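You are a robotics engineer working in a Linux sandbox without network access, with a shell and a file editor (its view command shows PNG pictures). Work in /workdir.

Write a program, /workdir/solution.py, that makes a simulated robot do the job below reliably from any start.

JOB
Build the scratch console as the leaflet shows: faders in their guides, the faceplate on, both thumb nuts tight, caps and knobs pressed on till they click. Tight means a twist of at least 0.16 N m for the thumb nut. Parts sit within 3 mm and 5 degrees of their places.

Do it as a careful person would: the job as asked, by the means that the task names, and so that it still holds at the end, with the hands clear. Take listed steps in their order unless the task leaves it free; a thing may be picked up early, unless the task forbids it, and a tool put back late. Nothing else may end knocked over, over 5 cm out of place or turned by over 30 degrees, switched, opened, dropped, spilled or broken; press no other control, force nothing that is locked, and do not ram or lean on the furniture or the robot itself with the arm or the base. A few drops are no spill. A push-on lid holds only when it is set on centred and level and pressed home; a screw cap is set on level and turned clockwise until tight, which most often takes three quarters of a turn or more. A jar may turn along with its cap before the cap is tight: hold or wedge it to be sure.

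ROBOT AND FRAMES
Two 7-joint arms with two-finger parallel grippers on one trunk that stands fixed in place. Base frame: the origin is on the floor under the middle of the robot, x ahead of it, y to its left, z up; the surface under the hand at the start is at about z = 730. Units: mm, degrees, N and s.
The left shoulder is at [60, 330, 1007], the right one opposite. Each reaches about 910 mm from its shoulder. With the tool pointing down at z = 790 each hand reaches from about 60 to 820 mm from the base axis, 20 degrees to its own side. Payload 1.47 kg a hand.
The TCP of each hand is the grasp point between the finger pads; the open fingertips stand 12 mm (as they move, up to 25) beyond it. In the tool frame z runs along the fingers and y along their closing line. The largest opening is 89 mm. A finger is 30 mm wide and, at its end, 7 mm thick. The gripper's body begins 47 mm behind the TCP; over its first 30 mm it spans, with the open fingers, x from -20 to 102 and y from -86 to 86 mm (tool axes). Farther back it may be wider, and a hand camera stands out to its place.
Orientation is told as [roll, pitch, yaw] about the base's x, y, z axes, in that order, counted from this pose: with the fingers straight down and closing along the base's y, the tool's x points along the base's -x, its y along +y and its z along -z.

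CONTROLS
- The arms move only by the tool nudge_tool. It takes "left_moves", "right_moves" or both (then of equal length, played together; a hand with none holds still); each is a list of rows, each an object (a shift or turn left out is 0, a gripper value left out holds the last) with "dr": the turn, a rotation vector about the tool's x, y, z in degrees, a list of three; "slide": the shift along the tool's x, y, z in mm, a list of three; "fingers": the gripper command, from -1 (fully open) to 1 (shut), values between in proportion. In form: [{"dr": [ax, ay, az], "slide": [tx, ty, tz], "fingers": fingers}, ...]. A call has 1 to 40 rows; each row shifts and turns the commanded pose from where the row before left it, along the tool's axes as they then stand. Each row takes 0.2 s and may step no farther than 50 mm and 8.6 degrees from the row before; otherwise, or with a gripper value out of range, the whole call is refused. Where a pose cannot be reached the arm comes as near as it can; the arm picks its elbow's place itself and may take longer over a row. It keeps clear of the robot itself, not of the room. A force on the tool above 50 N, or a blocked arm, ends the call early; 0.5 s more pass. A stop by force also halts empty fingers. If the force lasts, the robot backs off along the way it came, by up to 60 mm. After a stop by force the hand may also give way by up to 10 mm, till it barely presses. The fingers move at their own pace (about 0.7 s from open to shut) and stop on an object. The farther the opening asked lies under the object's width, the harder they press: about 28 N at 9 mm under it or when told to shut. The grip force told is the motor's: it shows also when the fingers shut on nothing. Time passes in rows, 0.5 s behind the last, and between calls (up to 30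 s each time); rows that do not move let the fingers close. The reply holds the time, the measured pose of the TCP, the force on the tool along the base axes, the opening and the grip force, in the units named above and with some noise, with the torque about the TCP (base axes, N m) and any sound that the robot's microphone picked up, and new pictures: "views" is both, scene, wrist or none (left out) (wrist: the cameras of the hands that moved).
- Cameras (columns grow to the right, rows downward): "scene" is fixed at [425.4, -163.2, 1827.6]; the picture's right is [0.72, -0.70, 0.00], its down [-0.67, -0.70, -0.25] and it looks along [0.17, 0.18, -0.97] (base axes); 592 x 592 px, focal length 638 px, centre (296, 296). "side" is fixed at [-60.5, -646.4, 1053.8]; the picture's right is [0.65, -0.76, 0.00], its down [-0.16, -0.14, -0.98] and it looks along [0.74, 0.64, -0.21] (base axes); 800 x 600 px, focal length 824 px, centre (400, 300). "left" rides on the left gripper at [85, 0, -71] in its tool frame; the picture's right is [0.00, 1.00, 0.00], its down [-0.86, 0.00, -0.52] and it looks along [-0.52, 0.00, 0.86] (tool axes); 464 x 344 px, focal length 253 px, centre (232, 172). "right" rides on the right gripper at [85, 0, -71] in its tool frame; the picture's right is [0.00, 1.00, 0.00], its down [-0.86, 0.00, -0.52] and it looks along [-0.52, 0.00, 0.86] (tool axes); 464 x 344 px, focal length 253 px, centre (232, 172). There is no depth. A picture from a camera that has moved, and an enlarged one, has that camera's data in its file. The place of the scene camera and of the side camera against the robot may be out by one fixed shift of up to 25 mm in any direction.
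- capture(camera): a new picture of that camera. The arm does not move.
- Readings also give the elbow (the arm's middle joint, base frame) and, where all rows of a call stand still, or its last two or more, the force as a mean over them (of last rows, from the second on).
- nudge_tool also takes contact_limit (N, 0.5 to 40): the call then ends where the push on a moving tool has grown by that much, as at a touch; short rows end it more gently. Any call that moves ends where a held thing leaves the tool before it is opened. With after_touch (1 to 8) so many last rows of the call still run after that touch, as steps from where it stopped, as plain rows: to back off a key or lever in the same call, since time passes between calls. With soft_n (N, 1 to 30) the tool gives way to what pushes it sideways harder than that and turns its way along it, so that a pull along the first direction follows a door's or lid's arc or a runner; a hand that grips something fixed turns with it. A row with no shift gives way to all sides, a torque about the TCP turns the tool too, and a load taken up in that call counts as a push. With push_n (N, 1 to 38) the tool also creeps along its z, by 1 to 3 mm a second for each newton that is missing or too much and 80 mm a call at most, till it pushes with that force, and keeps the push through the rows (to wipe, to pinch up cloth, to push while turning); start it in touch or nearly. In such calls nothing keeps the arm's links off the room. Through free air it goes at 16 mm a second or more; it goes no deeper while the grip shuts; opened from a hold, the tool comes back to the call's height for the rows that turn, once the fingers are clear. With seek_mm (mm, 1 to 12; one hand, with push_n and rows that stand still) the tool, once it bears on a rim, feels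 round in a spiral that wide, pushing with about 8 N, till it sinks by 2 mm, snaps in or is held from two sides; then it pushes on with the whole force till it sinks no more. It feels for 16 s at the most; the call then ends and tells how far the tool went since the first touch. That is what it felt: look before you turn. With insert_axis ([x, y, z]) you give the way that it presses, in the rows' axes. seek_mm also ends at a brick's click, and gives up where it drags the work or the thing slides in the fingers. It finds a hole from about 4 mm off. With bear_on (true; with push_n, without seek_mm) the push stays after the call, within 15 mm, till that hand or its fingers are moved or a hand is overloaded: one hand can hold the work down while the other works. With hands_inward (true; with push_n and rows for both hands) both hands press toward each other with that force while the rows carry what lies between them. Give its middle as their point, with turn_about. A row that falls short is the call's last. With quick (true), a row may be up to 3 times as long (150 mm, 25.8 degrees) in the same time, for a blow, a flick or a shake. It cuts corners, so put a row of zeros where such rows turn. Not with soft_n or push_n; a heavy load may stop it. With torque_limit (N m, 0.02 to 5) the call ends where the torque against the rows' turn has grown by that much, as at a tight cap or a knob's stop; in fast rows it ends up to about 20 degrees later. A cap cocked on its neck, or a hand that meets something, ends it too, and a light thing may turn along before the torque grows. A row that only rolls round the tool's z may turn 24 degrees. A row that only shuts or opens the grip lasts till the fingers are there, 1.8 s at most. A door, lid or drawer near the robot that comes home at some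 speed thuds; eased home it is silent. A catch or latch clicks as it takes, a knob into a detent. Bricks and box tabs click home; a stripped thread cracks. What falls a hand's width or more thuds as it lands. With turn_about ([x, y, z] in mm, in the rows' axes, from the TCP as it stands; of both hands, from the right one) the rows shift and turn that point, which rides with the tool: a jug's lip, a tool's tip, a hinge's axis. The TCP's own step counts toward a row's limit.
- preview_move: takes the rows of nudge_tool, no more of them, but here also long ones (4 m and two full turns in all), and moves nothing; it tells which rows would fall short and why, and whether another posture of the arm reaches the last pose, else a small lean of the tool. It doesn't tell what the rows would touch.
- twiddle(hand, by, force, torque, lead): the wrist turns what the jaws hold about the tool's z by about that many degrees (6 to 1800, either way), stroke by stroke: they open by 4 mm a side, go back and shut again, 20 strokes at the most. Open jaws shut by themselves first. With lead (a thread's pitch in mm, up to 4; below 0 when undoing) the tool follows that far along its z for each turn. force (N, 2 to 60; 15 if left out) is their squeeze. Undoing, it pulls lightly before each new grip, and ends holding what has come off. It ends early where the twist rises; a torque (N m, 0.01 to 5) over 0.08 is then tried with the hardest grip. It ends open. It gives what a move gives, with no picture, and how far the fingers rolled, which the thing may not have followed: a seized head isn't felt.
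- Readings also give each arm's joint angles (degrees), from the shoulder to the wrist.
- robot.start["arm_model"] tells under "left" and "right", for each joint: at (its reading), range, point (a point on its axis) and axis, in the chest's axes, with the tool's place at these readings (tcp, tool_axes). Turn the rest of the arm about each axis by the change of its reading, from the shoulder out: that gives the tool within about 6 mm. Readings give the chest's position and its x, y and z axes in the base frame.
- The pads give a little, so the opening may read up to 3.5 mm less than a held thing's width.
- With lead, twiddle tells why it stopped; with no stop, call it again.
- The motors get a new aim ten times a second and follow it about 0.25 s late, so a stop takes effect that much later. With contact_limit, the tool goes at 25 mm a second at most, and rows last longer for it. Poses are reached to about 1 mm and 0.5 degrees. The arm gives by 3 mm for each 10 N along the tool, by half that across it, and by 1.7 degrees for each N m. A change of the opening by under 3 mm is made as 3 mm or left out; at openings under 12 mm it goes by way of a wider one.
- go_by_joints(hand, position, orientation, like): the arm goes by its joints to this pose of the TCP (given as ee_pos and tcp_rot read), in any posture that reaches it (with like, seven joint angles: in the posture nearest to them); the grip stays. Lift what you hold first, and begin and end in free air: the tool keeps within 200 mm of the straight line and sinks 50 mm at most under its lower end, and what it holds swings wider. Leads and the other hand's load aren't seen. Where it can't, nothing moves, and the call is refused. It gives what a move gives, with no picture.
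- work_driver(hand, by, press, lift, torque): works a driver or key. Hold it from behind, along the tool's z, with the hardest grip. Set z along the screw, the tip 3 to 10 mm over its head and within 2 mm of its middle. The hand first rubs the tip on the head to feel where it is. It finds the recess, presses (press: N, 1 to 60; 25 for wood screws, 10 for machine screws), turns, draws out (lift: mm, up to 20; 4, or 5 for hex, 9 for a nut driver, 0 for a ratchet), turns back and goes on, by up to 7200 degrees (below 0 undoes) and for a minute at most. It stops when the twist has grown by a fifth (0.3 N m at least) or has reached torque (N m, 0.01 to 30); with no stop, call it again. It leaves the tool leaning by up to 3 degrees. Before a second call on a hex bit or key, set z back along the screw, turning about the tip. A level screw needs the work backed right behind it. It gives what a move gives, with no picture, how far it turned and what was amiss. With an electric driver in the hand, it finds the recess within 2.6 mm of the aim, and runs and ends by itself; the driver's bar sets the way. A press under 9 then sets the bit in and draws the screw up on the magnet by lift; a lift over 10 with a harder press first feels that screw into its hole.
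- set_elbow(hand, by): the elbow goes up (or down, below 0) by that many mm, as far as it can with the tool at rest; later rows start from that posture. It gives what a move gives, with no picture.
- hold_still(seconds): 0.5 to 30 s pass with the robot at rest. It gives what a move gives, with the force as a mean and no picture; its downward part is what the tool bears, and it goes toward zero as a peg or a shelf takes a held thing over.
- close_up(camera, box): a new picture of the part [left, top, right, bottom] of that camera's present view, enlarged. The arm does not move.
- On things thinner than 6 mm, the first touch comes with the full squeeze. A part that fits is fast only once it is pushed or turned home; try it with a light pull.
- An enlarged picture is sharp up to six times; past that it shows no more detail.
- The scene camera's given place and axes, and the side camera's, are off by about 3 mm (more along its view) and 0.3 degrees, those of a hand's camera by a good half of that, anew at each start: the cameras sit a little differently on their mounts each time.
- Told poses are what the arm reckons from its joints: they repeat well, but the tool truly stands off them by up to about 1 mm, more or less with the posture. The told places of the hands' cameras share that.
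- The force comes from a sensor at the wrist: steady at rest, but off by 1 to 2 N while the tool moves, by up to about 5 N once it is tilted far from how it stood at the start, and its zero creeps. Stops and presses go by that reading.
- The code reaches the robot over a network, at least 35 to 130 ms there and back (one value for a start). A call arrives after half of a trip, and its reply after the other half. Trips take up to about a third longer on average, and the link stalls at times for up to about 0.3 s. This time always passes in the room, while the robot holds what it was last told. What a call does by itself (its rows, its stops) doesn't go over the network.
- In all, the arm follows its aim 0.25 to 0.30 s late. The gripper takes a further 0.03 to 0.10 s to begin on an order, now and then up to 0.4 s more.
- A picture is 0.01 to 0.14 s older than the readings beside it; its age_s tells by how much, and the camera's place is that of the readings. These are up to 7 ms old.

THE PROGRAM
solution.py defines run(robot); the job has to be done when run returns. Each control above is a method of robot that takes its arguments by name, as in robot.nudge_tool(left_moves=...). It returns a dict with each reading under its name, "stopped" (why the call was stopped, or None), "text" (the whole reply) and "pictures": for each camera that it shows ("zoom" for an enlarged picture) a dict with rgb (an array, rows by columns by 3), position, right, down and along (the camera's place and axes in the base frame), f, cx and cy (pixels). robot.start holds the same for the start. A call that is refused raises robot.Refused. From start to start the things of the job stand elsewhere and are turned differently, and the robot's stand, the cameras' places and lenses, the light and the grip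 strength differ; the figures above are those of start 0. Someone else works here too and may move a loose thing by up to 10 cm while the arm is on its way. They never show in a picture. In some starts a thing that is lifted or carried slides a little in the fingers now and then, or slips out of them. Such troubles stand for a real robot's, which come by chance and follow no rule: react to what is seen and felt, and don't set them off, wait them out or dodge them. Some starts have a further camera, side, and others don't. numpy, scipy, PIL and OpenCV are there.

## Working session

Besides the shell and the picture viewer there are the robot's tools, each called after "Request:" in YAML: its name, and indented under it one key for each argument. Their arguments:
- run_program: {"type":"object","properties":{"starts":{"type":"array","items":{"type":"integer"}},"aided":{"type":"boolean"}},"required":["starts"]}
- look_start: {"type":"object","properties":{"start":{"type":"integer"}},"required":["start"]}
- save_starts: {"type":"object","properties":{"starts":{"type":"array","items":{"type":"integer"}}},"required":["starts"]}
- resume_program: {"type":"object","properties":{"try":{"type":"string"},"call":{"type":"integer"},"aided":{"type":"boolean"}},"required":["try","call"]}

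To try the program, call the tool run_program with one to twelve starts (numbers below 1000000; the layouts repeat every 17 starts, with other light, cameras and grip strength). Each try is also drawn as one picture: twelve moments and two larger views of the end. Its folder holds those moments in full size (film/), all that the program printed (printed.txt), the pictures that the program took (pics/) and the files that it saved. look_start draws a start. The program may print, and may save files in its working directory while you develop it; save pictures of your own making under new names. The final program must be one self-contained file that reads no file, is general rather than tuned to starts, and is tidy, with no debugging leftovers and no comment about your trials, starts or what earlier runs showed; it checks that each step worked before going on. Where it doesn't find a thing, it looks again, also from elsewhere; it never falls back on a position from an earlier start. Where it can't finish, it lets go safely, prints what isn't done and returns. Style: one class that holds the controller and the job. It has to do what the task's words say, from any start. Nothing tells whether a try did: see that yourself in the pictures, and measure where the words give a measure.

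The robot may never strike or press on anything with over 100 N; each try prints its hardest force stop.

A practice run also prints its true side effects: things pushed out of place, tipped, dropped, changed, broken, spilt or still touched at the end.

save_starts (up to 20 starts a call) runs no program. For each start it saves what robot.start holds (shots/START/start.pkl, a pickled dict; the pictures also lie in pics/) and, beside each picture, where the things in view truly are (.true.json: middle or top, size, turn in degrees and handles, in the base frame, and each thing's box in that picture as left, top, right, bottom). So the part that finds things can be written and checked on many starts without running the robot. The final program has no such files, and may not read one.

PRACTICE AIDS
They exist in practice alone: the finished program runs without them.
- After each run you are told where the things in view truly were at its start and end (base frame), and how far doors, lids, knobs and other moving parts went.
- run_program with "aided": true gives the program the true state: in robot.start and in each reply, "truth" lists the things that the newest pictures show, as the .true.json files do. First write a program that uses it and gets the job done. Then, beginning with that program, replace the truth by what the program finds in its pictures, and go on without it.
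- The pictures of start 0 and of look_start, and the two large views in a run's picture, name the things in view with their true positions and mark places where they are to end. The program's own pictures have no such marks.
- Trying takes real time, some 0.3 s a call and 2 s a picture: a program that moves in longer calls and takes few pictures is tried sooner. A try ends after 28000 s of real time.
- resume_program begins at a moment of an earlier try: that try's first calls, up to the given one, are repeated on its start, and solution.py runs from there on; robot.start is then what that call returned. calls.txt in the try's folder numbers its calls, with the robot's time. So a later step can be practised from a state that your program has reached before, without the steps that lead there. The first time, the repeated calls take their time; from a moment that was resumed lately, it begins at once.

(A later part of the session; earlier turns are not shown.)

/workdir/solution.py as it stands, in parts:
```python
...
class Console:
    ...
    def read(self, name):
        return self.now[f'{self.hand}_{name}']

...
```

View /workdir/tmp/m.png

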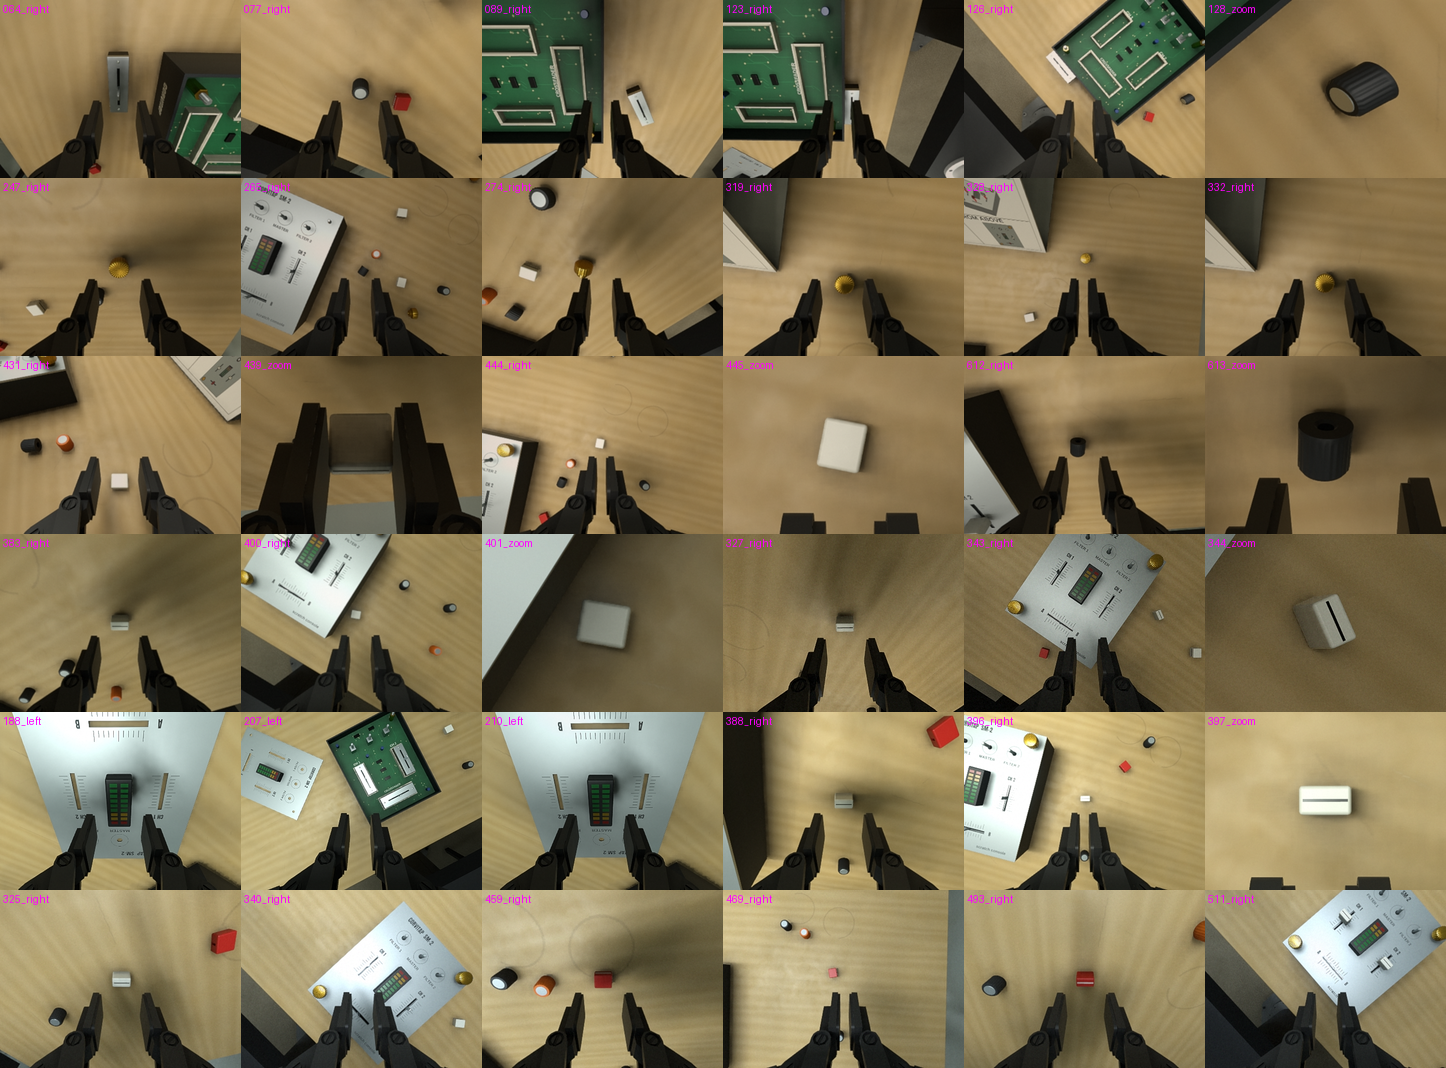

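```bash
cd /workdir && for d in runs/*_start7; do echo "$d: $(tail -2 $d/printed.txt | cut -c1-160 | tr '\n' '|')"; done; for d in runs/020_* runs/030_*; do grep -L "The console is built\.$" $d/printed.txt; done; cmp solution.py runs/036_start934567/solution.py && echo "final = tested"; grep -n -i "truth\|pickle\|debug\|open(" solution.py; python3 -c "import ast;ast.parse(open('solution.py').read())"
```

```text
runs/006_start7: right to [ 775.5 -204.2  875.3] [   0.    31.2 -170. ] at [ 775.3 -204.1  876. ] [0.1, 31.1, -170.1] [-4.4, 39.2, 16.7, 91.0, -23.9, 21.2, 16.0] F [-0.1, 0.3, 0|right to [561.6 -86.7 875.3] [   0.    31.2 -154.1] at [562.6 -87.6 875.9] [0.0, 31.3, -154.3] [0.2, 12.1, 22.3, 133.4, -26.2, 4.6, 20.7] F [-0.2, 0.2, 0.5] ope|
runs/012_start7: 
runs/014_start7: Stopped: the fingers met something on the way to the thumb nut. Not fitted: thumb nut, channel cap, channel cap, crossfader cap, filter knob, master knob, filte|calls 249 views 76 clock 564 cpu 48 real 426|
runs/015_start7: 
runs/020_start102/printed.txt
runs/030_start107/printed.txt
final = tested
```

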